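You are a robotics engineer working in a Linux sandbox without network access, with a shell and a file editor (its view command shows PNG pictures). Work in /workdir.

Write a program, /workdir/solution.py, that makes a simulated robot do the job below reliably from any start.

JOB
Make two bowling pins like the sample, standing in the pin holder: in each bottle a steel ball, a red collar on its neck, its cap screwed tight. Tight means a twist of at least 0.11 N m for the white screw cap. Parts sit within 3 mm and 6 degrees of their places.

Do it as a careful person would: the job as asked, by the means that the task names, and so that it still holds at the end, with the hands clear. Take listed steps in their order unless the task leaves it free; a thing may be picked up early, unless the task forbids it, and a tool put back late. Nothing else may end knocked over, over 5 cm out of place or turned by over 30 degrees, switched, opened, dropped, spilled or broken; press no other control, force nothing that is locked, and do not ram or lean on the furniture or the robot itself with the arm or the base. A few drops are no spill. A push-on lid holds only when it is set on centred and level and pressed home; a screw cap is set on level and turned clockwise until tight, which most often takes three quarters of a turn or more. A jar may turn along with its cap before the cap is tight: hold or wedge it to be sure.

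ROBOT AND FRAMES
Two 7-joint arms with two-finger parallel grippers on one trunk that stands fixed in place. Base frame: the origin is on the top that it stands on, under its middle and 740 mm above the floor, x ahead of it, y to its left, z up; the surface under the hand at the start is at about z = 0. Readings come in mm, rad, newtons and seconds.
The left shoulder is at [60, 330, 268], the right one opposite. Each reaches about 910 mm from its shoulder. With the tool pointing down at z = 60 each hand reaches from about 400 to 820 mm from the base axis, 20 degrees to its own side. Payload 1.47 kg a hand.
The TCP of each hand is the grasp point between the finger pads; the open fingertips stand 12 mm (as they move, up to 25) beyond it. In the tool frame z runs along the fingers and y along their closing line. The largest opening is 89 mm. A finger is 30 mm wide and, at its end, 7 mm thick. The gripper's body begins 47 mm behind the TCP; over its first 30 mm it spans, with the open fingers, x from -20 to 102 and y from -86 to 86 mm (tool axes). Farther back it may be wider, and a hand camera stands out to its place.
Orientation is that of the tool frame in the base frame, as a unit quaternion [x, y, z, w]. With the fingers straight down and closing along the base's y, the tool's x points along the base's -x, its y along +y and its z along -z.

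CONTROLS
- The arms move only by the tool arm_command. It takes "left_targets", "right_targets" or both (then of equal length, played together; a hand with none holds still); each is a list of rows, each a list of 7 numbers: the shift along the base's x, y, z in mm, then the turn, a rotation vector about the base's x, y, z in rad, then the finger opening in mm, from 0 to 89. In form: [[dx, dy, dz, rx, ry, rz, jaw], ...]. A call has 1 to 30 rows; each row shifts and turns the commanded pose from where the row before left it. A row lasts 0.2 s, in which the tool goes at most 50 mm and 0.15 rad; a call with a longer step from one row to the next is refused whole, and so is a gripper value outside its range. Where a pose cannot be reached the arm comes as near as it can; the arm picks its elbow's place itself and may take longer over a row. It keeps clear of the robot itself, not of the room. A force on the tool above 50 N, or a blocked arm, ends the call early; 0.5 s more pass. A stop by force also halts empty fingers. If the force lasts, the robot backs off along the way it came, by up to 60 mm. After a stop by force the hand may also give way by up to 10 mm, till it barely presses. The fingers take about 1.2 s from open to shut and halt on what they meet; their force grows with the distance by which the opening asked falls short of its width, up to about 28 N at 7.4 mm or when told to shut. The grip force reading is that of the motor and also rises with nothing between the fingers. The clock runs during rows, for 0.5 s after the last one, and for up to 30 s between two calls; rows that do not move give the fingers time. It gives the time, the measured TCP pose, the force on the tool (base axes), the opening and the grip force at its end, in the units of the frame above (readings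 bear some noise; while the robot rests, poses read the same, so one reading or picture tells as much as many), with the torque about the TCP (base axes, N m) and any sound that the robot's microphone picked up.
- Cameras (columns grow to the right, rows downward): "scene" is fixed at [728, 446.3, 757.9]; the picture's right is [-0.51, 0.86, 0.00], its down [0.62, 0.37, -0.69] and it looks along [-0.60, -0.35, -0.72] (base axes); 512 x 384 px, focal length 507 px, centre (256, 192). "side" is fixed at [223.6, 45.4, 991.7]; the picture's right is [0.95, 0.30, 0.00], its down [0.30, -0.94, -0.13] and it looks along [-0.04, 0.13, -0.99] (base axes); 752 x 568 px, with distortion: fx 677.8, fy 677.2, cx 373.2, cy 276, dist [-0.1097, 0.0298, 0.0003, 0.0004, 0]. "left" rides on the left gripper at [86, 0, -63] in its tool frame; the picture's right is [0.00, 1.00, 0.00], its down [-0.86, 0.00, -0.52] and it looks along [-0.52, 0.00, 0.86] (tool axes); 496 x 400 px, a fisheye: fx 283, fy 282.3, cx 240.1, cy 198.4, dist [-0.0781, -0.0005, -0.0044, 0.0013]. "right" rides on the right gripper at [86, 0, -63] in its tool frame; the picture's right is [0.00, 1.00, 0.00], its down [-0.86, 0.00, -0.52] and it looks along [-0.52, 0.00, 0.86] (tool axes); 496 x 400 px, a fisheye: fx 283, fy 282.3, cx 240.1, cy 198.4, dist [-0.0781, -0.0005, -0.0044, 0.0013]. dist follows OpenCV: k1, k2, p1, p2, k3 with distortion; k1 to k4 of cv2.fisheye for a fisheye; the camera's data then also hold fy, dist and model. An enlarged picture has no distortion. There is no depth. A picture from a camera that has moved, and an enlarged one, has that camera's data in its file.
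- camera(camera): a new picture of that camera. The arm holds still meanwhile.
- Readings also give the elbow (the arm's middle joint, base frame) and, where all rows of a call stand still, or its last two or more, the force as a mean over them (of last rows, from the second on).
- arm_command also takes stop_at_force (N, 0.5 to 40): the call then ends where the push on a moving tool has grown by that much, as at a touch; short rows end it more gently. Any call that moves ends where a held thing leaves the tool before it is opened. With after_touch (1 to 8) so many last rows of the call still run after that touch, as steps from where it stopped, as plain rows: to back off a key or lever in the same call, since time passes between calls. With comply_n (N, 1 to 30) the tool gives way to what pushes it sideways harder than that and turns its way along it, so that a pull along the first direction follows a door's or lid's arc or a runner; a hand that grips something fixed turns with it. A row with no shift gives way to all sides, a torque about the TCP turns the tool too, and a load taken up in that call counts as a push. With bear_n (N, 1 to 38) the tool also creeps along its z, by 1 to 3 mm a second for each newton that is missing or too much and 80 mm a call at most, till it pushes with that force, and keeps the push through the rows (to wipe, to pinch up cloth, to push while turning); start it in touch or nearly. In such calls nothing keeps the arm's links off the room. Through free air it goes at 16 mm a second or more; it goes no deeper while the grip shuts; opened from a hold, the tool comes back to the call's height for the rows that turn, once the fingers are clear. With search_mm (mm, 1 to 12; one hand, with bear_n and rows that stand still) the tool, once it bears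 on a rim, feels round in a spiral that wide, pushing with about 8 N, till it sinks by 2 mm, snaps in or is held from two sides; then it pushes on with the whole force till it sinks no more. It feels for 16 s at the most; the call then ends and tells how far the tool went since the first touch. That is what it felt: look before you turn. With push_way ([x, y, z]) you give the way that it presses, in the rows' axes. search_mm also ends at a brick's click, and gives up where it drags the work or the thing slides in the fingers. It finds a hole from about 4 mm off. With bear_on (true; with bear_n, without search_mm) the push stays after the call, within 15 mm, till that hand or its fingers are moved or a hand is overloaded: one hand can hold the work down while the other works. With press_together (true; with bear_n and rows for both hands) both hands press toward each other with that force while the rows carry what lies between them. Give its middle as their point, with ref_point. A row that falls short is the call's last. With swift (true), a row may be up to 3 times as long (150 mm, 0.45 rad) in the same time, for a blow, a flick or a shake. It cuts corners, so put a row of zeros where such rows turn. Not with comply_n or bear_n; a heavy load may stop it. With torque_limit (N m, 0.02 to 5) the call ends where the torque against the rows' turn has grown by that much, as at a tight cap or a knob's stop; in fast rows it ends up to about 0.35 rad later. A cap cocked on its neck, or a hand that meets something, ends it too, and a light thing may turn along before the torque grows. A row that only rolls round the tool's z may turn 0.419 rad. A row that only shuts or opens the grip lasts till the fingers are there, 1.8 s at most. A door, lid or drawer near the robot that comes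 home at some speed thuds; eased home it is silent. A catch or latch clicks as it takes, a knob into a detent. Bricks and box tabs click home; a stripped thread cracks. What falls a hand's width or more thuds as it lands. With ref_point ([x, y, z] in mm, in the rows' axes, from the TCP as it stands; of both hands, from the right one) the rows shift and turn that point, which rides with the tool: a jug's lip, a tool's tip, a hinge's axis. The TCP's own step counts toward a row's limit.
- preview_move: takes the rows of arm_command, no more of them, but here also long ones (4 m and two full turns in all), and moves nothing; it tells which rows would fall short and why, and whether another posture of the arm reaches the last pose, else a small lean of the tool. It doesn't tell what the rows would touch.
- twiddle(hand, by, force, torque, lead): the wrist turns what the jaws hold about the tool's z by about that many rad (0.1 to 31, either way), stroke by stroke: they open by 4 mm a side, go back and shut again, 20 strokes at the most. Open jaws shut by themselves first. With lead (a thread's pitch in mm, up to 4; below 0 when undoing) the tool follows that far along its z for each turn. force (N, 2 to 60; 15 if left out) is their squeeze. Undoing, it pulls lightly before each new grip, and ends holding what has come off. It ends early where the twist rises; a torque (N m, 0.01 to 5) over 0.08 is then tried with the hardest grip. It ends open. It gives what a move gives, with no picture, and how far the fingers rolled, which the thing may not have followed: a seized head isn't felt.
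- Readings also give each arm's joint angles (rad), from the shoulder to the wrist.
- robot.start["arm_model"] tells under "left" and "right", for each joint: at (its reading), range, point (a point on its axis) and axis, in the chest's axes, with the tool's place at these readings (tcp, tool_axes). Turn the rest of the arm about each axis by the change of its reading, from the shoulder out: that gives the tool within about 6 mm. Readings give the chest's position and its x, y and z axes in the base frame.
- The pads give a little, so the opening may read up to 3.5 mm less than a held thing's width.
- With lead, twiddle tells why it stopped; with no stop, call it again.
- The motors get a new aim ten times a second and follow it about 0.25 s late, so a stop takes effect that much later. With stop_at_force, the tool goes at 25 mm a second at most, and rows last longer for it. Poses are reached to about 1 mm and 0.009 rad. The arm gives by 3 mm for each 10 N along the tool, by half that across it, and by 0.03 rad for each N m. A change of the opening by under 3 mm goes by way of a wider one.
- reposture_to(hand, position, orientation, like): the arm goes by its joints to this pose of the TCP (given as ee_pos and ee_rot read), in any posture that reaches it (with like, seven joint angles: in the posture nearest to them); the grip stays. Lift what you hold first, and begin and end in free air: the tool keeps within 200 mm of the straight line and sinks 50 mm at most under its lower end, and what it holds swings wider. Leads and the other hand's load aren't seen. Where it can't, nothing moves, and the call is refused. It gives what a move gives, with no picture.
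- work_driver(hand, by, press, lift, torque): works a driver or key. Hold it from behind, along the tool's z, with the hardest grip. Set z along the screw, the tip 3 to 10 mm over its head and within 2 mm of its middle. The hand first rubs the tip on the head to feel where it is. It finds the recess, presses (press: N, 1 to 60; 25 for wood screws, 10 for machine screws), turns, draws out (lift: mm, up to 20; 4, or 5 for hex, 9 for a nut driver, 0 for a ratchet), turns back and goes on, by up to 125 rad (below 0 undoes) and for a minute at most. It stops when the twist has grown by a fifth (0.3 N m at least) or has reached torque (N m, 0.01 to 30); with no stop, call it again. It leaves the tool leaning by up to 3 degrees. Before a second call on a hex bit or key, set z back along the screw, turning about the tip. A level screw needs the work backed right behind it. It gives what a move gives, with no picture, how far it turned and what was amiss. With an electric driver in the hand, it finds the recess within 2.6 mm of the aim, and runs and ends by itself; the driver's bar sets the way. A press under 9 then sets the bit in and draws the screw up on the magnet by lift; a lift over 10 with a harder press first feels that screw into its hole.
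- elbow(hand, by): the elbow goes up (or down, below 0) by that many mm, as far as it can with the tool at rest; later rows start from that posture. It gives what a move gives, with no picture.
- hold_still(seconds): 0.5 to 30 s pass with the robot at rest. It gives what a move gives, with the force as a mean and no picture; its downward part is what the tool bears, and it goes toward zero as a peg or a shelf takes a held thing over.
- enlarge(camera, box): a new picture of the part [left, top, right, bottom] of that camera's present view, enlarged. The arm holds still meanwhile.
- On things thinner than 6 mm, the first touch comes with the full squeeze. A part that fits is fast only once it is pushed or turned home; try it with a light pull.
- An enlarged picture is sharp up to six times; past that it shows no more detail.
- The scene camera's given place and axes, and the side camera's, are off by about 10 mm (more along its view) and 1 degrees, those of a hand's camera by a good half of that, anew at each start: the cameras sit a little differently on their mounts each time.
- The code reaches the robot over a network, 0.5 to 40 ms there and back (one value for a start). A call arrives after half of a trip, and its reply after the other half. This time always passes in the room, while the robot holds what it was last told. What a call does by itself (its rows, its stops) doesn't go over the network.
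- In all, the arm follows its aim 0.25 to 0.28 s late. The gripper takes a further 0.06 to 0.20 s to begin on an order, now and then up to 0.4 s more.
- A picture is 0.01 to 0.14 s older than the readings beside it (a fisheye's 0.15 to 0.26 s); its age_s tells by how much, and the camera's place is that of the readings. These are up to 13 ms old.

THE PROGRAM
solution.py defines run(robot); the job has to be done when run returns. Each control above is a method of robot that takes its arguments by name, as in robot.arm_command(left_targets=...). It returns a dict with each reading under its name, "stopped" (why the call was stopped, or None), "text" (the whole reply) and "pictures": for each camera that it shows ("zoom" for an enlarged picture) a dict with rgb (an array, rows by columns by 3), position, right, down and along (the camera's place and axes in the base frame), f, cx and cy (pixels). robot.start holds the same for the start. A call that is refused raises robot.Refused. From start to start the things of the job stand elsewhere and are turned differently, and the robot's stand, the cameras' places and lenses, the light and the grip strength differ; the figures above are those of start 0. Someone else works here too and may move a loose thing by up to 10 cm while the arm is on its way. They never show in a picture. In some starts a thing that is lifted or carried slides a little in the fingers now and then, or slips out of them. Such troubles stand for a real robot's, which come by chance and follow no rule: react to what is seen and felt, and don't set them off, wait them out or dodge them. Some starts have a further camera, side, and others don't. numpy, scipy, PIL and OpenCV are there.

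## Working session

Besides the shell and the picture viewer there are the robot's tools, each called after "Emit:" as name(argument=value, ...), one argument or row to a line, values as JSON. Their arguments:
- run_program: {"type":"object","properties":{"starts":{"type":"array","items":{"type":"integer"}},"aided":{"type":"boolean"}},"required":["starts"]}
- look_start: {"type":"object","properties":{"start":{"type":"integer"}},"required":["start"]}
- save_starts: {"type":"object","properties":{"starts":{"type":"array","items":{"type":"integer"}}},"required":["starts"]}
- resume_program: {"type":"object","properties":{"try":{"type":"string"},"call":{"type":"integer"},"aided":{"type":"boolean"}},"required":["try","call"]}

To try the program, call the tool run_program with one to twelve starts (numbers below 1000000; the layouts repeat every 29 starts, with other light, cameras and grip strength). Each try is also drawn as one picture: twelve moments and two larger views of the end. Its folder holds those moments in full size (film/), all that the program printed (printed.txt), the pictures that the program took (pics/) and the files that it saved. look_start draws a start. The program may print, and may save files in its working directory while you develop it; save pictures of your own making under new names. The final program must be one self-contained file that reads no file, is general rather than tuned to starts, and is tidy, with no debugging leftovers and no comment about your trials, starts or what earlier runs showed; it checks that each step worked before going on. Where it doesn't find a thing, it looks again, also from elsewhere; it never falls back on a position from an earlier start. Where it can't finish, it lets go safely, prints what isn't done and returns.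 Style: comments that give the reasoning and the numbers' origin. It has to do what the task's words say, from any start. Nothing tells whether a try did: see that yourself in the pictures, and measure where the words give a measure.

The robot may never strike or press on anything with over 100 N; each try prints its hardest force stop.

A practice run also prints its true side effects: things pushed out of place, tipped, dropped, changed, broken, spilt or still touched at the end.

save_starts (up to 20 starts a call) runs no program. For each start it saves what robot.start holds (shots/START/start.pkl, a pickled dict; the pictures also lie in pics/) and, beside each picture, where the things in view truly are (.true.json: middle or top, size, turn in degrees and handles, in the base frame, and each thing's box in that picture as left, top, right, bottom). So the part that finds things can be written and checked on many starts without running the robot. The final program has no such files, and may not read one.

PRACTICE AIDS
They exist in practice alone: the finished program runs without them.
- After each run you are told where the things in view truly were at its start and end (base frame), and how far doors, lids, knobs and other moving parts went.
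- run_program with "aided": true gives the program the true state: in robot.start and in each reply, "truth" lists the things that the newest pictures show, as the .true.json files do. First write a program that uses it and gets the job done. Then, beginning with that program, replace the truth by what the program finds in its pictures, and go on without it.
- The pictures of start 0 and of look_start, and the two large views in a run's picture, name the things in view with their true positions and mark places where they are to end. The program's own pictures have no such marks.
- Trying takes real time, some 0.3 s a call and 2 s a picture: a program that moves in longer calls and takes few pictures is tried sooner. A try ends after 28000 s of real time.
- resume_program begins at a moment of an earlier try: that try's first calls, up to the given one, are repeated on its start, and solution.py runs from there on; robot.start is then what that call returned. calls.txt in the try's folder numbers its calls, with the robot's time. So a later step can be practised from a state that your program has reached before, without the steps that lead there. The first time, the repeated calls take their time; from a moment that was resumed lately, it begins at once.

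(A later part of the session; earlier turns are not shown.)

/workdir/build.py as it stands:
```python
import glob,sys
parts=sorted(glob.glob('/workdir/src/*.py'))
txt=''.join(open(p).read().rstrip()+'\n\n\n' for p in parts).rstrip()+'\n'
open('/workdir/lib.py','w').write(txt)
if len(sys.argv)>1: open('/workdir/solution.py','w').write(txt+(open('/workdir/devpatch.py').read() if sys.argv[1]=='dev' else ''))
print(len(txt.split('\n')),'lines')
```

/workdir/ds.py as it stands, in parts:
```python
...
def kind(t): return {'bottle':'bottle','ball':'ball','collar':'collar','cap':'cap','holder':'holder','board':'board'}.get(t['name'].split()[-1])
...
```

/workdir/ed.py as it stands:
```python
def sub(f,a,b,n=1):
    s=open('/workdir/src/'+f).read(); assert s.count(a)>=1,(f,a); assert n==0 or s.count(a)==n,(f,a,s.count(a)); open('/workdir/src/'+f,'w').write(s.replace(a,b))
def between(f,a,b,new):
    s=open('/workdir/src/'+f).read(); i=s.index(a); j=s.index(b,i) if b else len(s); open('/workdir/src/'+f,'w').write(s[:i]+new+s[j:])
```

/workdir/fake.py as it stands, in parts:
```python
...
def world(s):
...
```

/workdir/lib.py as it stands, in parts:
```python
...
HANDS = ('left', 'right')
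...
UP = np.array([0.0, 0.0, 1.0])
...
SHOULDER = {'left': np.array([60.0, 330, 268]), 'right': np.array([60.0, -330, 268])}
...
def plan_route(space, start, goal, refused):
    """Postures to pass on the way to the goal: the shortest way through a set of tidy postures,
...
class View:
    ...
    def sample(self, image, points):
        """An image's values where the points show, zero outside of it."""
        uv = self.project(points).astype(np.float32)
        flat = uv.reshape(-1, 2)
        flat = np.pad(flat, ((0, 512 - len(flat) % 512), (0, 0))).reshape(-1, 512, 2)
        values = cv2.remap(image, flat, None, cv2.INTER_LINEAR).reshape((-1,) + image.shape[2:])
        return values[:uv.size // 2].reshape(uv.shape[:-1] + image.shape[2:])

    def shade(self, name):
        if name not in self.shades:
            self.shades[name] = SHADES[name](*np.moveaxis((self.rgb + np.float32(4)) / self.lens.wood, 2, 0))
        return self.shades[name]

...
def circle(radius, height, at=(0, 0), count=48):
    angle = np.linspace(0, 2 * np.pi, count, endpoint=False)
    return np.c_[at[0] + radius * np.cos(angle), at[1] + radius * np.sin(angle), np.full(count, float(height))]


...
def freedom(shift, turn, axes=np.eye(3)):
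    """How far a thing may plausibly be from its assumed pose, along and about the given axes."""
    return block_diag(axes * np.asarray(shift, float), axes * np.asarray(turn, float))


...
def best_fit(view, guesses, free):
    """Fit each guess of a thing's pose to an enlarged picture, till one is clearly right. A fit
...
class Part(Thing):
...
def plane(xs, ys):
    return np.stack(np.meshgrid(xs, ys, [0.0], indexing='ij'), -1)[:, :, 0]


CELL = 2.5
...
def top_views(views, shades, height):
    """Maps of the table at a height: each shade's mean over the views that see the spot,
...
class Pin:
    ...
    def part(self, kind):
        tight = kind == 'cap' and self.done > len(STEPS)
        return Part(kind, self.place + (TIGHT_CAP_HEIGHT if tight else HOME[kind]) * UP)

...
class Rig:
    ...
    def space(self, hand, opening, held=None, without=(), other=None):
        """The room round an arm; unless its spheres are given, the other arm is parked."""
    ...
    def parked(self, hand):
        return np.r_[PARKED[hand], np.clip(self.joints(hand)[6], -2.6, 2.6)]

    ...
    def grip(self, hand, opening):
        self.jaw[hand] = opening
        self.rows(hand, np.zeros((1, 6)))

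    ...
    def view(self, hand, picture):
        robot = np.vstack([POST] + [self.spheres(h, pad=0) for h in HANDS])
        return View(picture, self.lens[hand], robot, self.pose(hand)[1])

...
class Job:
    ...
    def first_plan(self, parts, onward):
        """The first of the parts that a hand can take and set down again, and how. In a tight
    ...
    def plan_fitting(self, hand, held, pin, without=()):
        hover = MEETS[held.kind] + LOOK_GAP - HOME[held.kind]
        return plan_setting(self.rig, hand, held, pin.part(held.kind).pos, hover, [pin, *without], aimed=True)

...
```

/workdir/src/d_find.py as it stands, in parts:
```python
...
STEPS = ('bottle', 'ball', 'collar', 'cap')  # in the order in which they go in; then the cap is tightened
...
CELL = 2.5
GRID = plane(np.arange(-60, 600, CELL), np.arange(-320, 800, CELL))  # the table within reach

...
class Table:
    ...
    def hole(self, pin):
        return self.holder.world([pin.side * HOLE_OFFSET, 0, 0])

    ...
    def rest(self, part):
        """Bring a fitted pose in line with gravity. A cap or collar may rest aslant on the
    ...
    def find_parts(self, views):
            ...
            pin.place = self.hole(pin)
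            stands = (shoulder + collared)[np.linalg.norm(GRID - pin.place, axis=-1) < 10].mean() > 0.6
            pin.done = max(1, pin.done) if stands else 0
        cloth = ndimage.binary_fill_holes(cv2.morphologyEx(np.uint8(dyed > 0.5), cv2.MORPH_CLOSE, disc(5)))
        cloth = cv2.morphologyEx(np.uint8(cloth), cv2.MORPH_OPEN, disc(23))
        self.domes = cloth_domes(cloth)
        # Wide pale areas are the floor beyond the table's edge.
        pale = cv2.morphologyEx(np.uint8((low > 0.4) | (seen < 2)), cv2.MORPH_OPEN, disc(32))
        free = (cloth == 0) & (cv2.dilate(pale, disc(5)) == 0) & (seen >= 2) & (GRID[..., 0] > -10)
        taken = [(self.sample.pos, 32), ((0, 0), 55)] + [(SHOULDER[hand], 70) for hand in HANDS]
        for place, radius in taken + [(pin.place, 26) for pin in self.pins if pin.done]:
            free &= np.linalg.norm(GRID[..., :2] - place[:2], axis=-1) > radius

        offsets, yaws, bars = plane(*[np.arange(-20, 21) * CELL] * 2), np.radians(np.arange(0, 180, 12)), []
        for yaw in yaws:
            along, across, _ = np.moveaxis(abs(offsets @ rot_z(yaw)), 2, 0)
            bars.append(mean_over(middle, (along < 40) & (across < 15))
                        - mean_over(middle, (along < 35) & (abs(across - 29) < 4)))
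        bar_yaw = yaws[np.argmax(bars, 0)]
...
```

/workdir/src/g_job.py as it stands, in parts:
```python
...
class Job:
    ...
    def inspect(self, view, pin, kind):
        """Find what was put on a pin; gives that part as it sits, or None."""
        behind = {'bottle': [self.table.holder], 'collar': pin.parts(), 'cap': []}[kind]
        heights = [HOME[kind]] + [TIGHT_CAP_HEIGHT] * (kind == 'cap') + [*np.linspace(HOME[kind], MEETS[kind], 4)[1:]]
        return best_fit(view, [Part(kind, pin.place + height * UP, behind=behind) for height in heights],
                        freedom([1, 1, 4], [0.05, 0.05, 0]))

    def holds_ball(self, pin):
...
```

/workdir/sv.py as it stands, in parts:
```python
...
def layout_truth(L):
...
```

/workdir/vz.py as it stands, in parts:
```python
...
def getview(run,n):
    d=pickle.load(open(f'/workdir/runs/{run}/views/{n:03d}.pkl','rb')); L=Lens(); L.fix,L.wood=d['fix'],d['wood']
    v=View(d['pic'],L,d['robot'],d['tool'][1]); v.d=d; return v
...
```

```bash
cd /workdir && cat > /tmp/e.py <<'EOF'
from ed import *
sub('g_job.py','''        return best_fit(view, [Part(kind, pin.place + height * UP, behind=behind) for height in heights],
                        freedom([1, 1, 4], [0.05, 0.05, 0]))
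''','''        part = best_fit(view, [Part(kind, pin.place + height * UP, behind=behind) for height in heights],
                        freedom([1, 1, 4], [0.05, 0.05, 0]))
        # The edges of a bare neck can pass for a collar's, and a collar's for a cap's; the colour tells.
        red = part and view.sample(view.shade('red'), part.world(circle(15.5, 5))).mean() > 0.3
        return part if red == (kind == 'collar') else None
''')
EOF
python3 /tmp/e.py && python3 build.py && cat fake.py dry.py t49.py; python3 - <<'EOF'
from sv import *
a=[]
for L in range(29):
    for t in layout_truth(L): a.append((t['centre'][0],t['centre'][1],kind(t),L))
a.sort(); print(a[:8]); print(a[-5:]); a.sort(key=lambda r:r[1]); print(a[:5],a[-5:])
EOF
```

```text
1823 lines
from ds import *; import json
def truth_of(s):
    T={}
    for f in glob.glob(f'/workdir/shots/{s}/**/*.true.json',recursive=True):
        d=json.load(open(f))
        for t in (d if isinstance(d,list) else d.get('things',[])): T[(t['name'],tuple(t['centre']))]=t
    return list(T.values())
DOMES=None
def world(s):
    global DOMES
    if DOMES is None:
        if not os.path.exists('/workdir/domes.pkl'):
            views,_,_=load('/workdir/runs/025_start8/survey.pkl'); t=Table(); t.slabs=list(calibrate(views)); t.find_parts(views); pickle.dump(t.domes-[*t.slabs[0].pos,0],open('/workdir/domes.pkl','wb'))
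        DOMES=pickle.load(open('/workdir/domes.pkl','rb'))
    T=truth_of(s); t=Table(); h=np.array([x for x in T if kind(x)=='holder'][0]['centre'])*[1,1,0]; b=h+[40,0,0]; A=rot_z(np.pi/2)
    t.slabs=[Slab('board',b,A),Slab('holder',h,A),Slab('strip',b+[0,125,0])]; t.sample=Part('bottle',b+[-60,-205,86]); t.domes=DOMES+[*b,0]
    for x in sorted(T,key=lambda x:kind(x)=='ball'):
        k=kind(x)
        if k not in PROFILES: continue
        p=Part(k,x['centre'])
        if k=='bottle' and x['tilt']>45: p.axes=tilted(np.radians(x['yaw']-90),np.pi/2)
        elif k!='ball' and x['tilt']:
            d=(p.pos-b)[:2]; az=(0 if d[0]>0 else np.pi) if abs(abs(d[0])-100)<abs(abs(d[1])-250) else np.sign(d[1])*np.pi/2
            p.axes=tilted(az,np.radians(x['tilt']))
        t.rest(p); t.loose.append(p)
    class R: start=pickle.load(open(f'/workdir/shots/{s}/start.pkl','rb'))
    return t,Rig(R,t)
# kinematic dry run with ideal perception
from fake import *; import lib, copy
lib.time.sleep=lambda s:None
class Bot:
    class Refused(Exception): pass
    def __init__(s,start):
        s.start=start; s.q={h:np.array(start[h+'_joint angles']) for h in HANDS}; s.w={h:88. for h in HANDS}; s.size=0; s.turned=0; s.n={'rep':0,'arm':0,'pic':0}; s.job=None; s.minrow=np.full(3,99.)
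    def reply(s,stopped=None):
        r={'stopped':stopped,'t':0,'text':''}
        for h in HANDS:
            p,A=tool_pose(h,s.q[h]); tq=max(0,s.turned-9.2)*0.55*(1 if p[2]>100 else -1)
            r.update({h+'_ee_pos':p.tolist(),h+'_ee_rot':Rotation.from_matrix(A).as_quat().tolist(),h+'_joint angles':s.q[h].tolist(),h+'_gripper_width':s.w[h],h+'_force':[0,0,0],h+'_mean force':[0,0,0],h+'_ft_torque':[0,0,tq]})
        return r
    def reposture_to(s,hand,position,orientation,like): s.q[hand]=np.array(like); s.n['rep']+=1; return s.reply()
    def arm_command(s,left_targets=None,right_targets=None,ref_point=None,bear_n=None,torque_limit=None,**k):
        h='left' if left_targets else 'right'; rows=np.array(left_targets or right_targets); p,A=tool_pose(h,s.q[h]); s.n['arm']+=1
        assert len(rows)<=30 and np.linalg.norm(rows[:,:3],axis=1).max()<=50 and np.linalg.norm(rows[:,3:6],axis=1).max()<=0.15 and 0<=rows[0,6]<=89,rows
        ref=np.array(ref_point or [0,0,0.]); stop=None
        if bear_n and not abs(rows[:,5]).any() and s.job.rig.held[h]:
            L=s.job.rig.load(h); onpin=any(flat_gap(L.pos,x.place)<5 for x in s.job.table.pins); rows[0,2]=(HOME[L.kind] if onpin else 6+HALF_HEIGHT[L.kind])-L.pos[2]
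        for r in rows:
            R=Rotation.from_rotvec(r[3:6]).as_matrix(); p=p+ref+r[:3]-R@ref; ref=R@ref; A=R@A
            q=nearest_posture(h,p,A,s.q[h])
            if q is None: print('   short',h,p); break
            s.q[h]=q
            if ref_point and r[5]:
                s.turned-=r[5]
                if torque_limit and s.turned>9.4: stop='torque'; break
        s.w[h]=rows[-1,6] or s.size
        return s.reply(stop)
    def hold_still(s,seconds): return s.reply()
    def preview_move(s,**k): return {'stopped':None,'text':''}
    def camera(s,camera): s.n['pic']+=1; return {'pictures':{camera:s.start['pictures'][camera]}}
    def enlarge(s,camera,box):
        s.n['pic']+=1
        if not(0<=box[0]<box[2]<=496 and 0<=box[1]<box[3]<=400): print('box',box)
        return {'pictures':{'zoom':s.start['pictures'][camera]}}
lib.fit=lambda *a:(0.9,100)
_clasp=Job.clasp
def clasp(self,hand,kind): self.rig.robot.size=2*RADIUS[kind]-0.3; _clasp(self,hand,kind)
Job.clasp=clasp
Job.inspect=lambda self,view,pin,kind: Part(kind,pin.place+(TIGHT_CAP_HEIGHT if self.rig.robot.turned>9 else HOME[kind])*UP)
_hb=Job.holds_ball
Job.holds_ball=lambda self,pin: (_hb(self,pin),True)[1]
_t=Job.tighten
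def tighten(self,pin): self.rig.robot.turned=0; _t(self,pin); self.rig.robot.turned=0
Job.tighten=tighten
_aside=Job.set_aside
def aside(self,h,*a): print('   aside',self.rig.held[h].kind); _aside(self,h,*a)
Job.set_aside=aside
_init=Job.__init__
def init(self,robot): _init(self,robot); robot.job=self
Job.__init__=init
for s in map(int,sys.argv[1:]):
    t,rig=world(s); t0=time.time()
    def update(self,views):
        if not self.slabs: self.slabs,self.sample,self.loose,self.domes=t.slabs,t.sample,t.loose,t.domes
        for pin in self.pins: pin.place=self.hole(pin)
        self.known=True
    Table.update=update
    b=Bot(rig.robot.start); print(s,end=': '); run(b); print('    ',b.n,'%.0fs'%(time.time()-t0),flush=True)
# how many ways there are to take each part of each layout, with the others (of later steps) still there
from fake import *
for L in map(int,sys.argv[1:]):
    t,rig=world(L); t.known=True
    for pin in t.pins: pin.place=t.hole(pin)
    allp=list(t.loose); out=[]
    for part in allp:
        k=STEPS.index(part.kind); t.loose=[p for p in allp if STEPS.index(p.kind)>=k]
        for pin in t.pins: pin.done=k
        n=[]
        for hand in HANDS:
            c=0
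            for g in (grips(rig,hand,part,int(os.environ.get("STEP",18))) if flat_gap(part.pos, SHOULDER[hand]) < 830 else []):
                pos,axes=g.on(part)
                way = [pos - APPROACH * axes[:, 2], pos - APPROACH / 2 * axes[:, 2], pos, pos + LIFT * UP]
                c+=bool(best_posture(rig.space(hand, g.opening, without=[part]), [(at, axes) for at in way]))
                if c>7: break
            n.append(c)
            if sum(n)>7: break
        if sum(n)<8: out.append((part.kind,part.pos[:2].round().astype(int).tolist(),n))
    if out: print(L,out,flush=True)
[(30.0, 232.0, 'collar', 15), (31.0, 464.0, 'collar', 12), (57.0, 134.0, 'collar', 20), (74.0, 452.0, 'cap', 28), (80.0, 196.0, 'collar', 17), (84.0, 135.0, 'ball', 20), (84.0, 216.0, 'bottle', 12), (87.0, 60.0, 'collar', 6)]
[(466.0, 295.0, 'collar', 10), (470.0, 279.0, 'cap', 22), (471.0, 98.0, 'bottle', 8), (479.0, 144.0, 'bottle', 2), (486.0, 23.0, 'bottle', 21)]
[(287.0, -117.0, 'bottle', 24), (415.0, -88.0, 'bottle', 20), (320.0, -84.0, 'cap', 15), (307.0, -56.0, 'cap', 4), (348.0, -55.0, 'cap', 0)] [(271.0, 504.0, 'ball', 2), (270.0, 535.0, 'collar', 22), (275.0, 536.0, 'collar', 14), (398.0, 579.0, 'cap', 28), (258.0, 584.0, 'ball', 12)]
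```

```bash
cd /workdir && grep -n "survey\|found\|SETBACK" runs/047_start160/log.txt | cut -c1-260; ls runs/047_start160/views | wc -l; cat > t52.py <<'EOF'
from vz import *; import lib
run=sys.argv[1]; a,b=map(int,sys.argv[2:4])
views=[getview(run,n) for n in range(a,b+1)]; views=[v for v in views if v.fisheye]
lib.GRID=plane(np.arange(-170,600,CELL),np.arange(-320,800,CELL))
(l,red,wh),seen=top_views(views,['light','red','white'],8.0)
im=np.vstack([np.dstack([l*150]*3),np.dstack([seen*30,wh*255,red*255])]).clip(0,255).astype(np.uint8)
cv2.imwrite('v/m.png',cv2.resize(im,None,fx=1.6,fy=1.6))
EOF
```

```text
1:   0    0 #0 survey 0
15: 138   31 #23  found [('bot', [103.0, 136.0, 56.0], 0), ('bot', [106.0, 66.0, 56.0], 0), ('cap', [350.0, 118.0, 16.0], 0), ('cap', [320.0, -86.0, 16.0], 0), ('col', [235.0, 284.0, 11.0], 0), ('col', [29.0, 232.0, 5.0], 0), ('bal', [299.0, 118.0, 14.0], 0), 
169: 395  207 #129 SETBACK in take the right hand did not get hold of the collar
170: 395  207 #129 SETBACK in advance the right hand did not get hold of the collar
176: 403  216 #133 survey 1
188: 465  244 #154  found [('cap', [350.0, 118.0, 16.0], 0), ('cap', [319.0, -86.0, 16.0], 0), ('col', [234.0, 284.0, 11.0], 0)] [2, 2] [219.4 109.1   0. ]
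231: 547  298 #186 SETBACK in advance no collar was found
234: 550  301 #187 survey -1
248: 614  329 #210  found [('cap', [350.0, 118.0, 16.0], 0), ('cap', [320.0, -86.0, 16.0], 0)] [3, 2] [219.9 108.9   0. ]
62
```

```bash
cd /workdir && sed -n 155,188p runs/047_start160/log.txt | cut -c1-170; python3 - <<'EOF'
from vz import *
print([(n,getview('047_start160',n).fisheye is not None) for n in range(24,48)])
EOF
```

```text
 369  187 #118       arm r 3  [220.2, 155.2, 233.9] F [0.7, 0.3, 0.3] Tz -0.01 0.02 w 30.1 q7 1.784  
 369  187 #118 is_home pin1:1 ball right
 371  189 #119       rep r 0  [164.7, 151.2, 173.7] F [0.5, -1.0, -0.4] Tz -0.01 0.05 w 30.1 q7 1.81  
 373  189 #120    fit locate<holds_ball v24 bottle 0.81/242 [220.  150.7  67.3] moved [ 1.  -0.6 -0.7] tilt 0.0 ('true', [220.0, 153.0, 68.0], 0)
 374  189 #120 advance pin-1:2
 375  189 #120 take right lean 30 open 57 cost 1.6 collar [ 29. 232.   5.]
 377  192 #121       arm r 1  [164.3, 151.0, 173.3] F [-0.2, 0.1, 0.33] Tz 0.0 0.01 w 57.2 q7 1.812  
 383  198 #122       rep r 0  [112.8, 96.6, 229.7] F [-1.1, -0.6, -0.9] Tz 0.0 0.0 w 56.7 q7 -2.578  
 385  200 #123       rep r 0  [30.0, 186.0, 104.7] F [0.9, -0.2, 0.2] Tz 0.02 0.02 w 57.1 q7 -2.501  
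 387  200 #124    fit measure<take v25 collar 0.97/94 [ 28.7 231.5   5. ] moved [-0.8 -0.2  0. ] tilt 0.0 ('true', [30.0, 232.0, 5.0], 0)
 389  202 #126       arm r 3  [28.2, 203.1, 73.1] F [0.1, -0.1, -0.1] Tz 0.0 -0.03 w 57.1 q7 -2.358  
 392  204 #127       arm r 12 {'stop_at_force': 6.0} [27.9, 227.2, 32.6] F [0.7, -0.1, 0.0] Tz 0.02 0.0 w 57.1 q7 -2.288  
 394  205 #128       arm r 2  [29.1, 227.6, 30.2] F [0.6, 1.2, 0.8] Tz 0.01 -0.02 w 57.1 q7 -2.288  
 395  207 #129       arm r 1  [29.1, 227.2, 30.2] F [0.02, -0.05, 0.04] Tz 0.02 0.02 w 0.0 q7 -2.286  
 395  207 #129 SETBACK in take the right hand did not get hold of the collar
 395  207 #129 SETBACK in advance the right hand did not get hold of the collar
 395  207 #129 clear_away
 396  208 #130       arm r 1  [29.1, 227.2, 30.2] F [-0.21, 0.03, 0.28] Tz 0.02 -0.03 w 14.2 q7 -2.286  
 399  212 #131       arm r 15 {'stop_at_force': 15} [27.7, 196.8, 82.6] F [-0.2, 0.0, 0.5] Tz 0.0 -0.02 w 14.2 q7 -2.347  
 401  213 #132       rep r 0  [28.5, 196.9, 153.2] F [1.4, 0.7, 0.2] Tz -0.01 0.02 w 14.2 q7 -2.794  
 403  216 #133       rep r 0  [417.2, -384.7, 330.5] F [-0.3, 0.5, 1.1] Tz -0.01 -0.02 w 14.2 q7 -2.347  
 403  216 #133 survey 1
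 406  218 #134       rep r 0  [255.0, 20.1, 290.2] F [0.2, -1.0, -0.1] Tz 0.01 0.0 w 14.2 q7 -2.519  
 411  221 #136       rep r 0  [275.3, 190.3, 289.6] F [0.0, 0.3, 0.3] Tz 0.0 -0.01 w 14.2 q7 -0.972  
 416  223 #138       rep r 0  [455.8, 59.5, 290.6] F [0.3, 0.4, 0.7] Tz 0.0 -0.02 w 14.2 q7 0.421  
 421  225 #140       rep r 0  [354.2, 160.8, 280.3] F [-0.1, -0.1, -0.5] Tz 0.0 0.0 w 14.2 q7 0.559  
 427  229 #142       rep r 0  [314.7, 80.1, 300.7] F [0.1, 0.4, 0.0] Tz -0.01 0.0 w 14.2 q7 2.436  
 432  231 #144       rep r 0  [417.1, -384.4, 330.3] F [-0.1, -0.1, -0.8] Tz 0.01 0.01 w 14.2 q7 2.435  
 435  234 #145       rep l 0  [335.1, 419.5, 290.5] F [0.0, 0.2, -0.9] Tz -0.02 0.02 w 54.3 q7 -2.196  
 440  236 #147       rep l 0  [345.0, 289.7, 289.8] F [0.6, 0.6, -0.6] Tz 0.01 0.01 w 54.3 q7 -2.562  
 446  240 #149       rep l 0  [364.7, 510.0, 280.2] F [0.5, -0.2, -0.8] Tz -0.01 0.01 w 54.3 q7 -0.089  
 450  242 #151       rep l 0  [455.2, 310.2, 290.1] F [0.1, -0.3, 0.3] Tz -0.03 0.0 w 54.3 q7 0.623  
 454  244 #153       rep l 0  [284.1, 560.4, 290.0] F [-0.2, -0.7, 0.2] Tz 0.02 0.0 w 54.3 q7 1.393  
 465  244 #154  found [('cap', [350.0, 118.0, 16.0], 0), ('cap', [319.0, -86.0, 16.0], 0), ('col', [234.0, 284.0, 11.0], 0)] [2, 2] [219.4 109.1   0. ]
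[(24, False), (25, True), (26, True), (27, True), (28, True), (29, True), (30, True), (31, True), (32, True), (33, True), (34, True), (35, True), (36, False), (37, True), (38, False), (39, False), (40, True), (41, True), (42, True), (43, True), (44, True), (45, True), (46, True), (47, True)]
```

```bash
cd /workdir && python3 t52.py 047_start160 26 35
```

```text
(no output)
```

View /workdir/v/m.png

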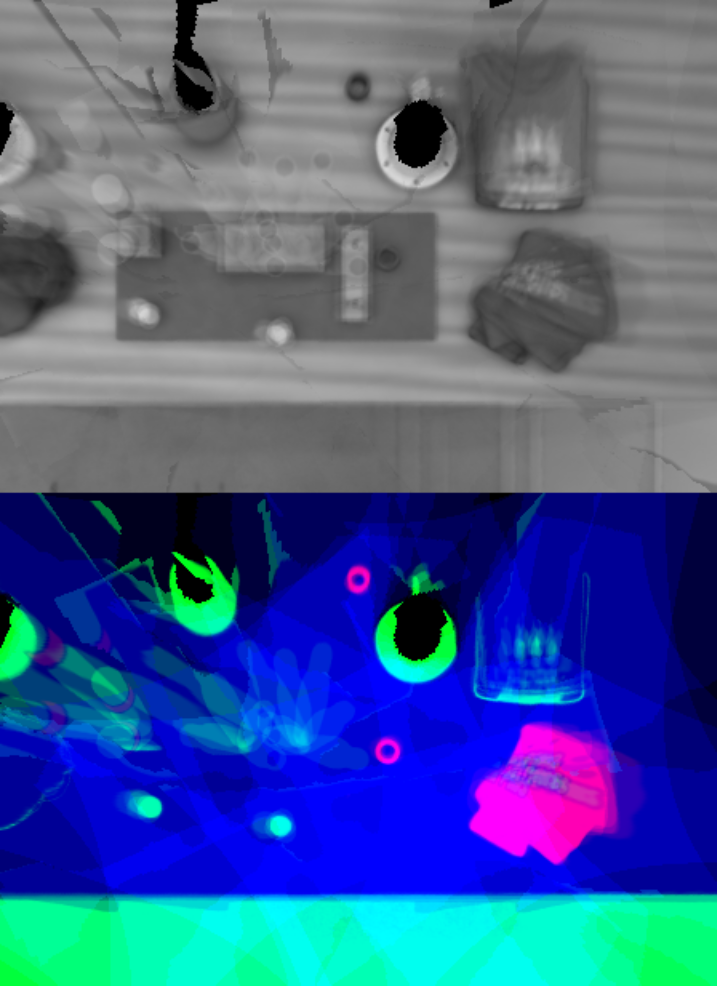

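```bash
cd /workdir && cat > /tmp/e.py <<'EOF'
from ed import *
sub('d_find.py','np.arange(-60, 600, CELL)','np.arange(-120, 600, CELL)')
sub('d_find.py',' & (seen >= 2) & (GRID[..., 0] > -10)',' & (seen >= 2)')
EOF
python3 /tmp/e.py && python3 build.py && (timeout 560 python3 t29.py '04[0-9]_' > /tmp/a.txt 2>&1 & timeout 560 python3 t29.py '03[0-9]_' > /tmp/b.txt 2>&1; wait); cat /tmp/a.txt /tmp/b.txt | wc -l; grep -h "FALSE\|MISSED\|no " /tmp/a.txt /tmp/b.txt | cut -c1-220
```

```text
1823 lines
73
047_start166 8 8 no bottle_ [458, 21, 20] 0.89/0.52
047_start165 8 8 no bottle_ [400, 34, 20] 0.79/0.45; ball [148, -9, 8] 0.79/0.29; ball [83, 134, 8] 0.68/0.46
047_start153 8 8 no bottle_ [441, 94, 20] 0.89/0.48; ball [146, 166, 8] 0.75/0.40; no ball [-28, 329, 8] 0.65/0.00
046_start157 8 8 bottle [116, 112, 56] 0.50/0.73; ball [257, 586, 8] 0.67/0.33; no ball [258, 757, 8] 0.64/0.14
046_start154 8 8 no bottle_ [142, 564, 20] 0.45/0.46
041_start130 8 8 no ball [194, 612, 8] 0.63/0.27
041_start120 8 8 no ball [-28, 329, 8] 0.62/0.00
040_start95 8 8 no bottle_ [442, 96, 20] 0.89/0.50; ball [145, 169, 8] 0.74/0.34
040_start108 8 8 no bottle_ [458, 21, 20] 0.88/0.50
040_start107 8 8 no bottle_ [399, 33, 20] 0.79/0.49
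039_start49 8 8 no bottle_ [399, 33, 20] 0.81/0.51
038_start81 8 8 no ball [-106, -234, 8] 0.70/0.00
038_start79 8 8 no bottle_ [459, 20, 20] 0.86/0.51
036_start2 8 8 no bottle_ [449, 146, 20] 0.91/0.51
036_start11 8 8 no ball [148, 619, 8] 0.63/0.33
031_start20 8 8 no bottle_ [400, 33, 20] 0.77/0.50
031_start1 8 8 no ball [-30, 331, 8] 0.63/0.62
030_start8 8 8 no bottle_ [442, 93, 20] 0.87/0.49; ball [146, 165, 8] 0.77/0.37
```

```bash
cd /workdir && cat > /tmp/e.py <<'EOF'
from ed import *
sub('d_find.py','np.arange(-120, 600, CELL)','np.arange(-100, 600, CELL)')
sub('d_find.py','''        taken = [(self.sample.pos, 32), ((0, 0), 55)] + [(SHOULDER[hand], 70) for hand in HANDS]
''','''        feet = [((0, 0), 55)] + [(SHOULDER[hand] - [back, 0, 0], radius) for hand in HANDS for back, radius in ((0, 70), (80, 30))]
        taken = [(self.sample.pos, 32), *feet]  # a pale socket sticks out behind each arm's foot
''')
EOF
python3 /tmp/e.py && python3 build.py && cat > t53.py <<'EOF'
# a part put at odd places: is there a plan to take it and fit it?
from fake import *
L=int(sys.argv[1]); kind_=sys.argv[2]
for xy in eval(sys.argv[3]):
    t,rig=world(L); t.known=True
    for pin in t.pins: pin.place=t.hole(pin); pin.done=STEPS.index(kind_)
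    part=min((p for p in t.loose if p.kind==kind_),key=lambda p:p.pos[0]); t.loose=[p for p in t.loose if STEPS.index(p.kind)>=STEPS.index(kind_)]
    part.pos[:2]=xy; t.rest(part)
    job=Job.__new__(Job); job.table,job.rig,job.failed=t,rig,[]; t0=time.time()
    plan=job.first_plan([part],lambda hand,held,without: job.plan_fitting(hand,held,t.pins[1],without))
    r=None
    if plan:
        sp=rig.space(plan.hand,plan.grip.opening); r=plan_route(sp,rig.parked(plan.hand),plan.posture,[])
    print(xy,plan and (plan.hand,round(np.degrees(plan.grip.lean)),round(plan.grip.cost,1),r and len(r)),'%.0fs'%(time.time()-t0),flush=True)
EOF
python3 t53.py 15 collar '[(-37,239),(-60,220),(-30,170),(-20,270),(10,150),(-40,290)]' & python3 t53.py 12 collar '[(-30,460),(-60,430),(-20,520),(-20,410),(20,550)]'; wait
```

```text
1824 lines
(-37, 239) ('right', -15, np.float64(0.3), None) 2s
(-30, 460) ('left', -45, np.float64(1.8), 1) 2s
(-60, 430) ('left', -45, np.float64(1.8), 1) 2s
(-60, 220) ('right', 0, np.float64(0.0), 4) 3s
(-20, 520) ('left', 15, np.float64(0.7), 1) 2s
(-30, 170) ('right', 0, np.float64(0.0), 1) 1s
(-20, 410) ('left', -45, np.float64(1.8), 2) 1s
(-20, 270) ('right', 30, np.float64(6.3), 2) 1s
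(20, 550) ('left', 15, np.float64(0.7), 1) 2s
(10, 150) ('right', 0, np.float64(0.0), 2) 2s
(-40, 290) ('right', 30, np.float64(3.7), 3) 1s
```

```bash
cd /workdir && grep -h "Setback" runs/0[34]*/printed.txt | sed 's/left\|right/H/g' | cut -c1-90 | sort | uniq -c | sort -rn | head -30; grep -l "slipped" runs/*/printed.txt; ls -d runs/0[34]* | wc -l; python3 build.py dev
```

```text
     28 Setback: the cap did not get tight
     18 Setback: there is no room to put the ball down
     12 Setback: the bottle is no longer where it was seen
      9 Setback: there is no room to put the bottle down
      9 Setback: no free way for the H arm
      7 Setback: the H hand did not get hold of the collar
      7 Setback: the H hand did not get hold of the cap
      6 Setback: the work board and the holder were not found
      6 Setback: the cap is not screwed H down
      6 Setback: no bottle was found
      3 Setback: the collar slipped out of the H hand
      3 Setback: the H hand cannot bring the collar to its place
      3 Setback: no ball was found
      2 Setback: the hands cannot both get at the pin
      2 Setback: the ball would not go into its place
      2 Setback: the ball is no longer where it was seen
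      2 Setback: the H hand did not get hold of the ball
      1 Setback: the fingers met something on their way to the collar
      1 Setback: the fingers met something on their way to the bottle
      1 Setback: the bottle would not go into its place
      1 Setback: the bottle slipped out of the H hand
      1 Setback: the H hand fell short: out of reach
      1 Setback: the H hand cannot reach that far
      1 Setback: the H hand cannot bring the cap to its place
      1 Setback: no hand can get at the collar
      1 Setback: no collar was found
runs/026_start12/printed.txt
runs/039_start41/printed.txt
runs/039_start55/printed.txt
runs/041_start129/printed.txt
runs/041_start144/printed.txt
86
1824 lines
```

```bash
cd /workdir && for r in 026_start12 039_start41 039_start55 041_start129 041_start144; do echo == $r; cat runs/$r/printed.txt | cut -c1-150 | head -5; grep -B4 -A1 LOST runs/$r/log.txt | cut -c1-200 | head -12; done
```

```text
== 026_start12
Setback: the left hand fell short: out of reach
Setback: the collar does not sit in its place
Setback: the collar slipped out of the right hand
Setback: the fingers met something on their way to the collar
Setback: the collar does not sit in its place
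 771  423 #268       arm r 1  [217.6, 265.6, 128.1] F [0.01, 0.01, 0.08] Tz 0.03 -0.02 w 36.6 q7 2.372  
 775  425 #269       arm r 4  [216.7, 264.7, 152.3] F [0.3, -0.5, -0.3] Tz 0.0 -0.04 w 36.6 q7 2.372  
 777  426 #270       arm r 4  [218.0, 264.0, 225.9] F [-0.5, -0.2, 0.0] Tz 0.02 -0.01 w 36.6 q7 2.368  
 777  426 #270 fit_in right pin-1:2
 781  428 #271    LOST stopped (right hand): the held thing left the tool; the commanded pose is now the measured one angles: [1.274, 0.545, 0.045, 1.424, -0.023, 1.182, 2.368]
right_elbow: [115.7, -141.3, 493.5]
== 039_start41
Setback: the collar slipped out of the left hand
Both pins are made.
 375  248 #157       arm l 1  [33.9, 466.2, 30.2] F [-0.25, -0.21, 0.0] Tz -0.02 -0.01 w 35.5 q7 2.639  
 377  250 #158       arm l 5 {'stop_at_force': 15} [33.9, 465.3, 45.8] F [-0.1, -0.1, -0.2] Tz 0.01 -0.03 w 35.5 q7 2.59  
 379  251 #159       arm l 4  [69.0, 492.0, 104.1] F [-0.6, -0.1, -0.7] Tz -0.02 0.0 w 35.5 q7 2.574  
 379  251 #159 fit_in left pin1:2
 382  253 #160    LOST stopped (left hand): the held thing left the tool; the commanded pose is now the measured one -0.136, -0.403, -0.012, 2.143, -0.003, 1.4, -0.525]
right_elbow: [-6.4, -319.8, 557.3]
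== 039_start55
Setback: the bottle slipped out of the left hand
Both pins are made.
 104   58 #29       arm l 17 {'stop_at_force': 6.0} [383.3, -11.0, 81.2] F [-0.2, -0.1, 0.8] Tz -0.02 0.01 w 60.2 q7 -1.997  
 105   59 #30       arm l 2  [383.0, -12.2, 80.3] F [-0.8, 0.1, 0.0] Tz -0.02 0.01 w 60.2 q7 -1.995  
 107   61 #31       arm l 1  [383.5, -12.4, 80.2] F [0.18, 0.04, 0.06] Tz -0.02 0.0 w 40.0 q7 -1.995  
 109   62 #32       arm l 5 {'stop_at_force': 15} [383.6, -11.1, 93.6] F [0.7, 0.3, 0.1] Tz -0.02 0.04 w 40.0 q7 -1.998  
 111   64 #33    LOST None dth: 89.0
right_gripper_force: 0.0
== 041_start129
Setback: the collar slipped out of the right hand
Both pins are made.
 352  200 #124       arm r 12 {'stop_at_force': 6.0} [323.4, 262.8, 35.3] F [0.0, 0.2, -0.3] Tz -0.03 0.01 w 57.2 q7 -2.58  
 353  201 #125       arm r 2  [324.8, 261.9, 34.0] F [0.1, 0.4, 0.5] Tz -0.01 0.01 w 57.2 q7 -2.581  
 355  202 #126       arm r 1  [324.9, 261.6, 34.1] F [0.02, -0.05, -0.05] Tz 0.01 0.0 w 36.9 q7 -2.578  
 357  204 #127       arm r 4 {'stop_at_force': 15} [324.2, 262.1, 44.7] F [-1.0, -0.2, 0.3] Tz -0.01 -0.02 w 36.9 q7 -2.576  
 359  205 #128    LOST None  21.5
right_gripper_force: 1.0
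== 041_start144
Setback: the collar slipped out of the right hand
Setback: no free way for the left arm
Setback: no free way for the left arm
Setback: no free way for the left arm
Setback: no free way for the left arm
 344  213 #125       arm r 3  [301.0, 325.0, 84.2] F [0.0, 0.5, 0.1] Tz -0.02 -0.04 w 57.3 q7 0.761  
 347  216 #126       arm r 12 {'stop_at_force': 6.0} [312.6, 332.9, 36.8] F [-0.7, -0.1, 0.2] Tz -0.02 0.04 w 57.3 q7 0.763  
 349  218 #127       arm r 1  [312.5, 332.9, 36.8] F [-0.24, 0.21, -0.02] Tz 0.01 0.0 w 35.2 q7 0.763  
 351  219 #128       arm r 4 {'stop_at_force': 15} [313.6, 332.2, 47.3] F [0.1, 0.1, -0.2] Tz -0.02 0.02 w 35.2 q7 0.757  
 353  220 #129    LOST None 7.3
right_gripper_force: 1.3
```

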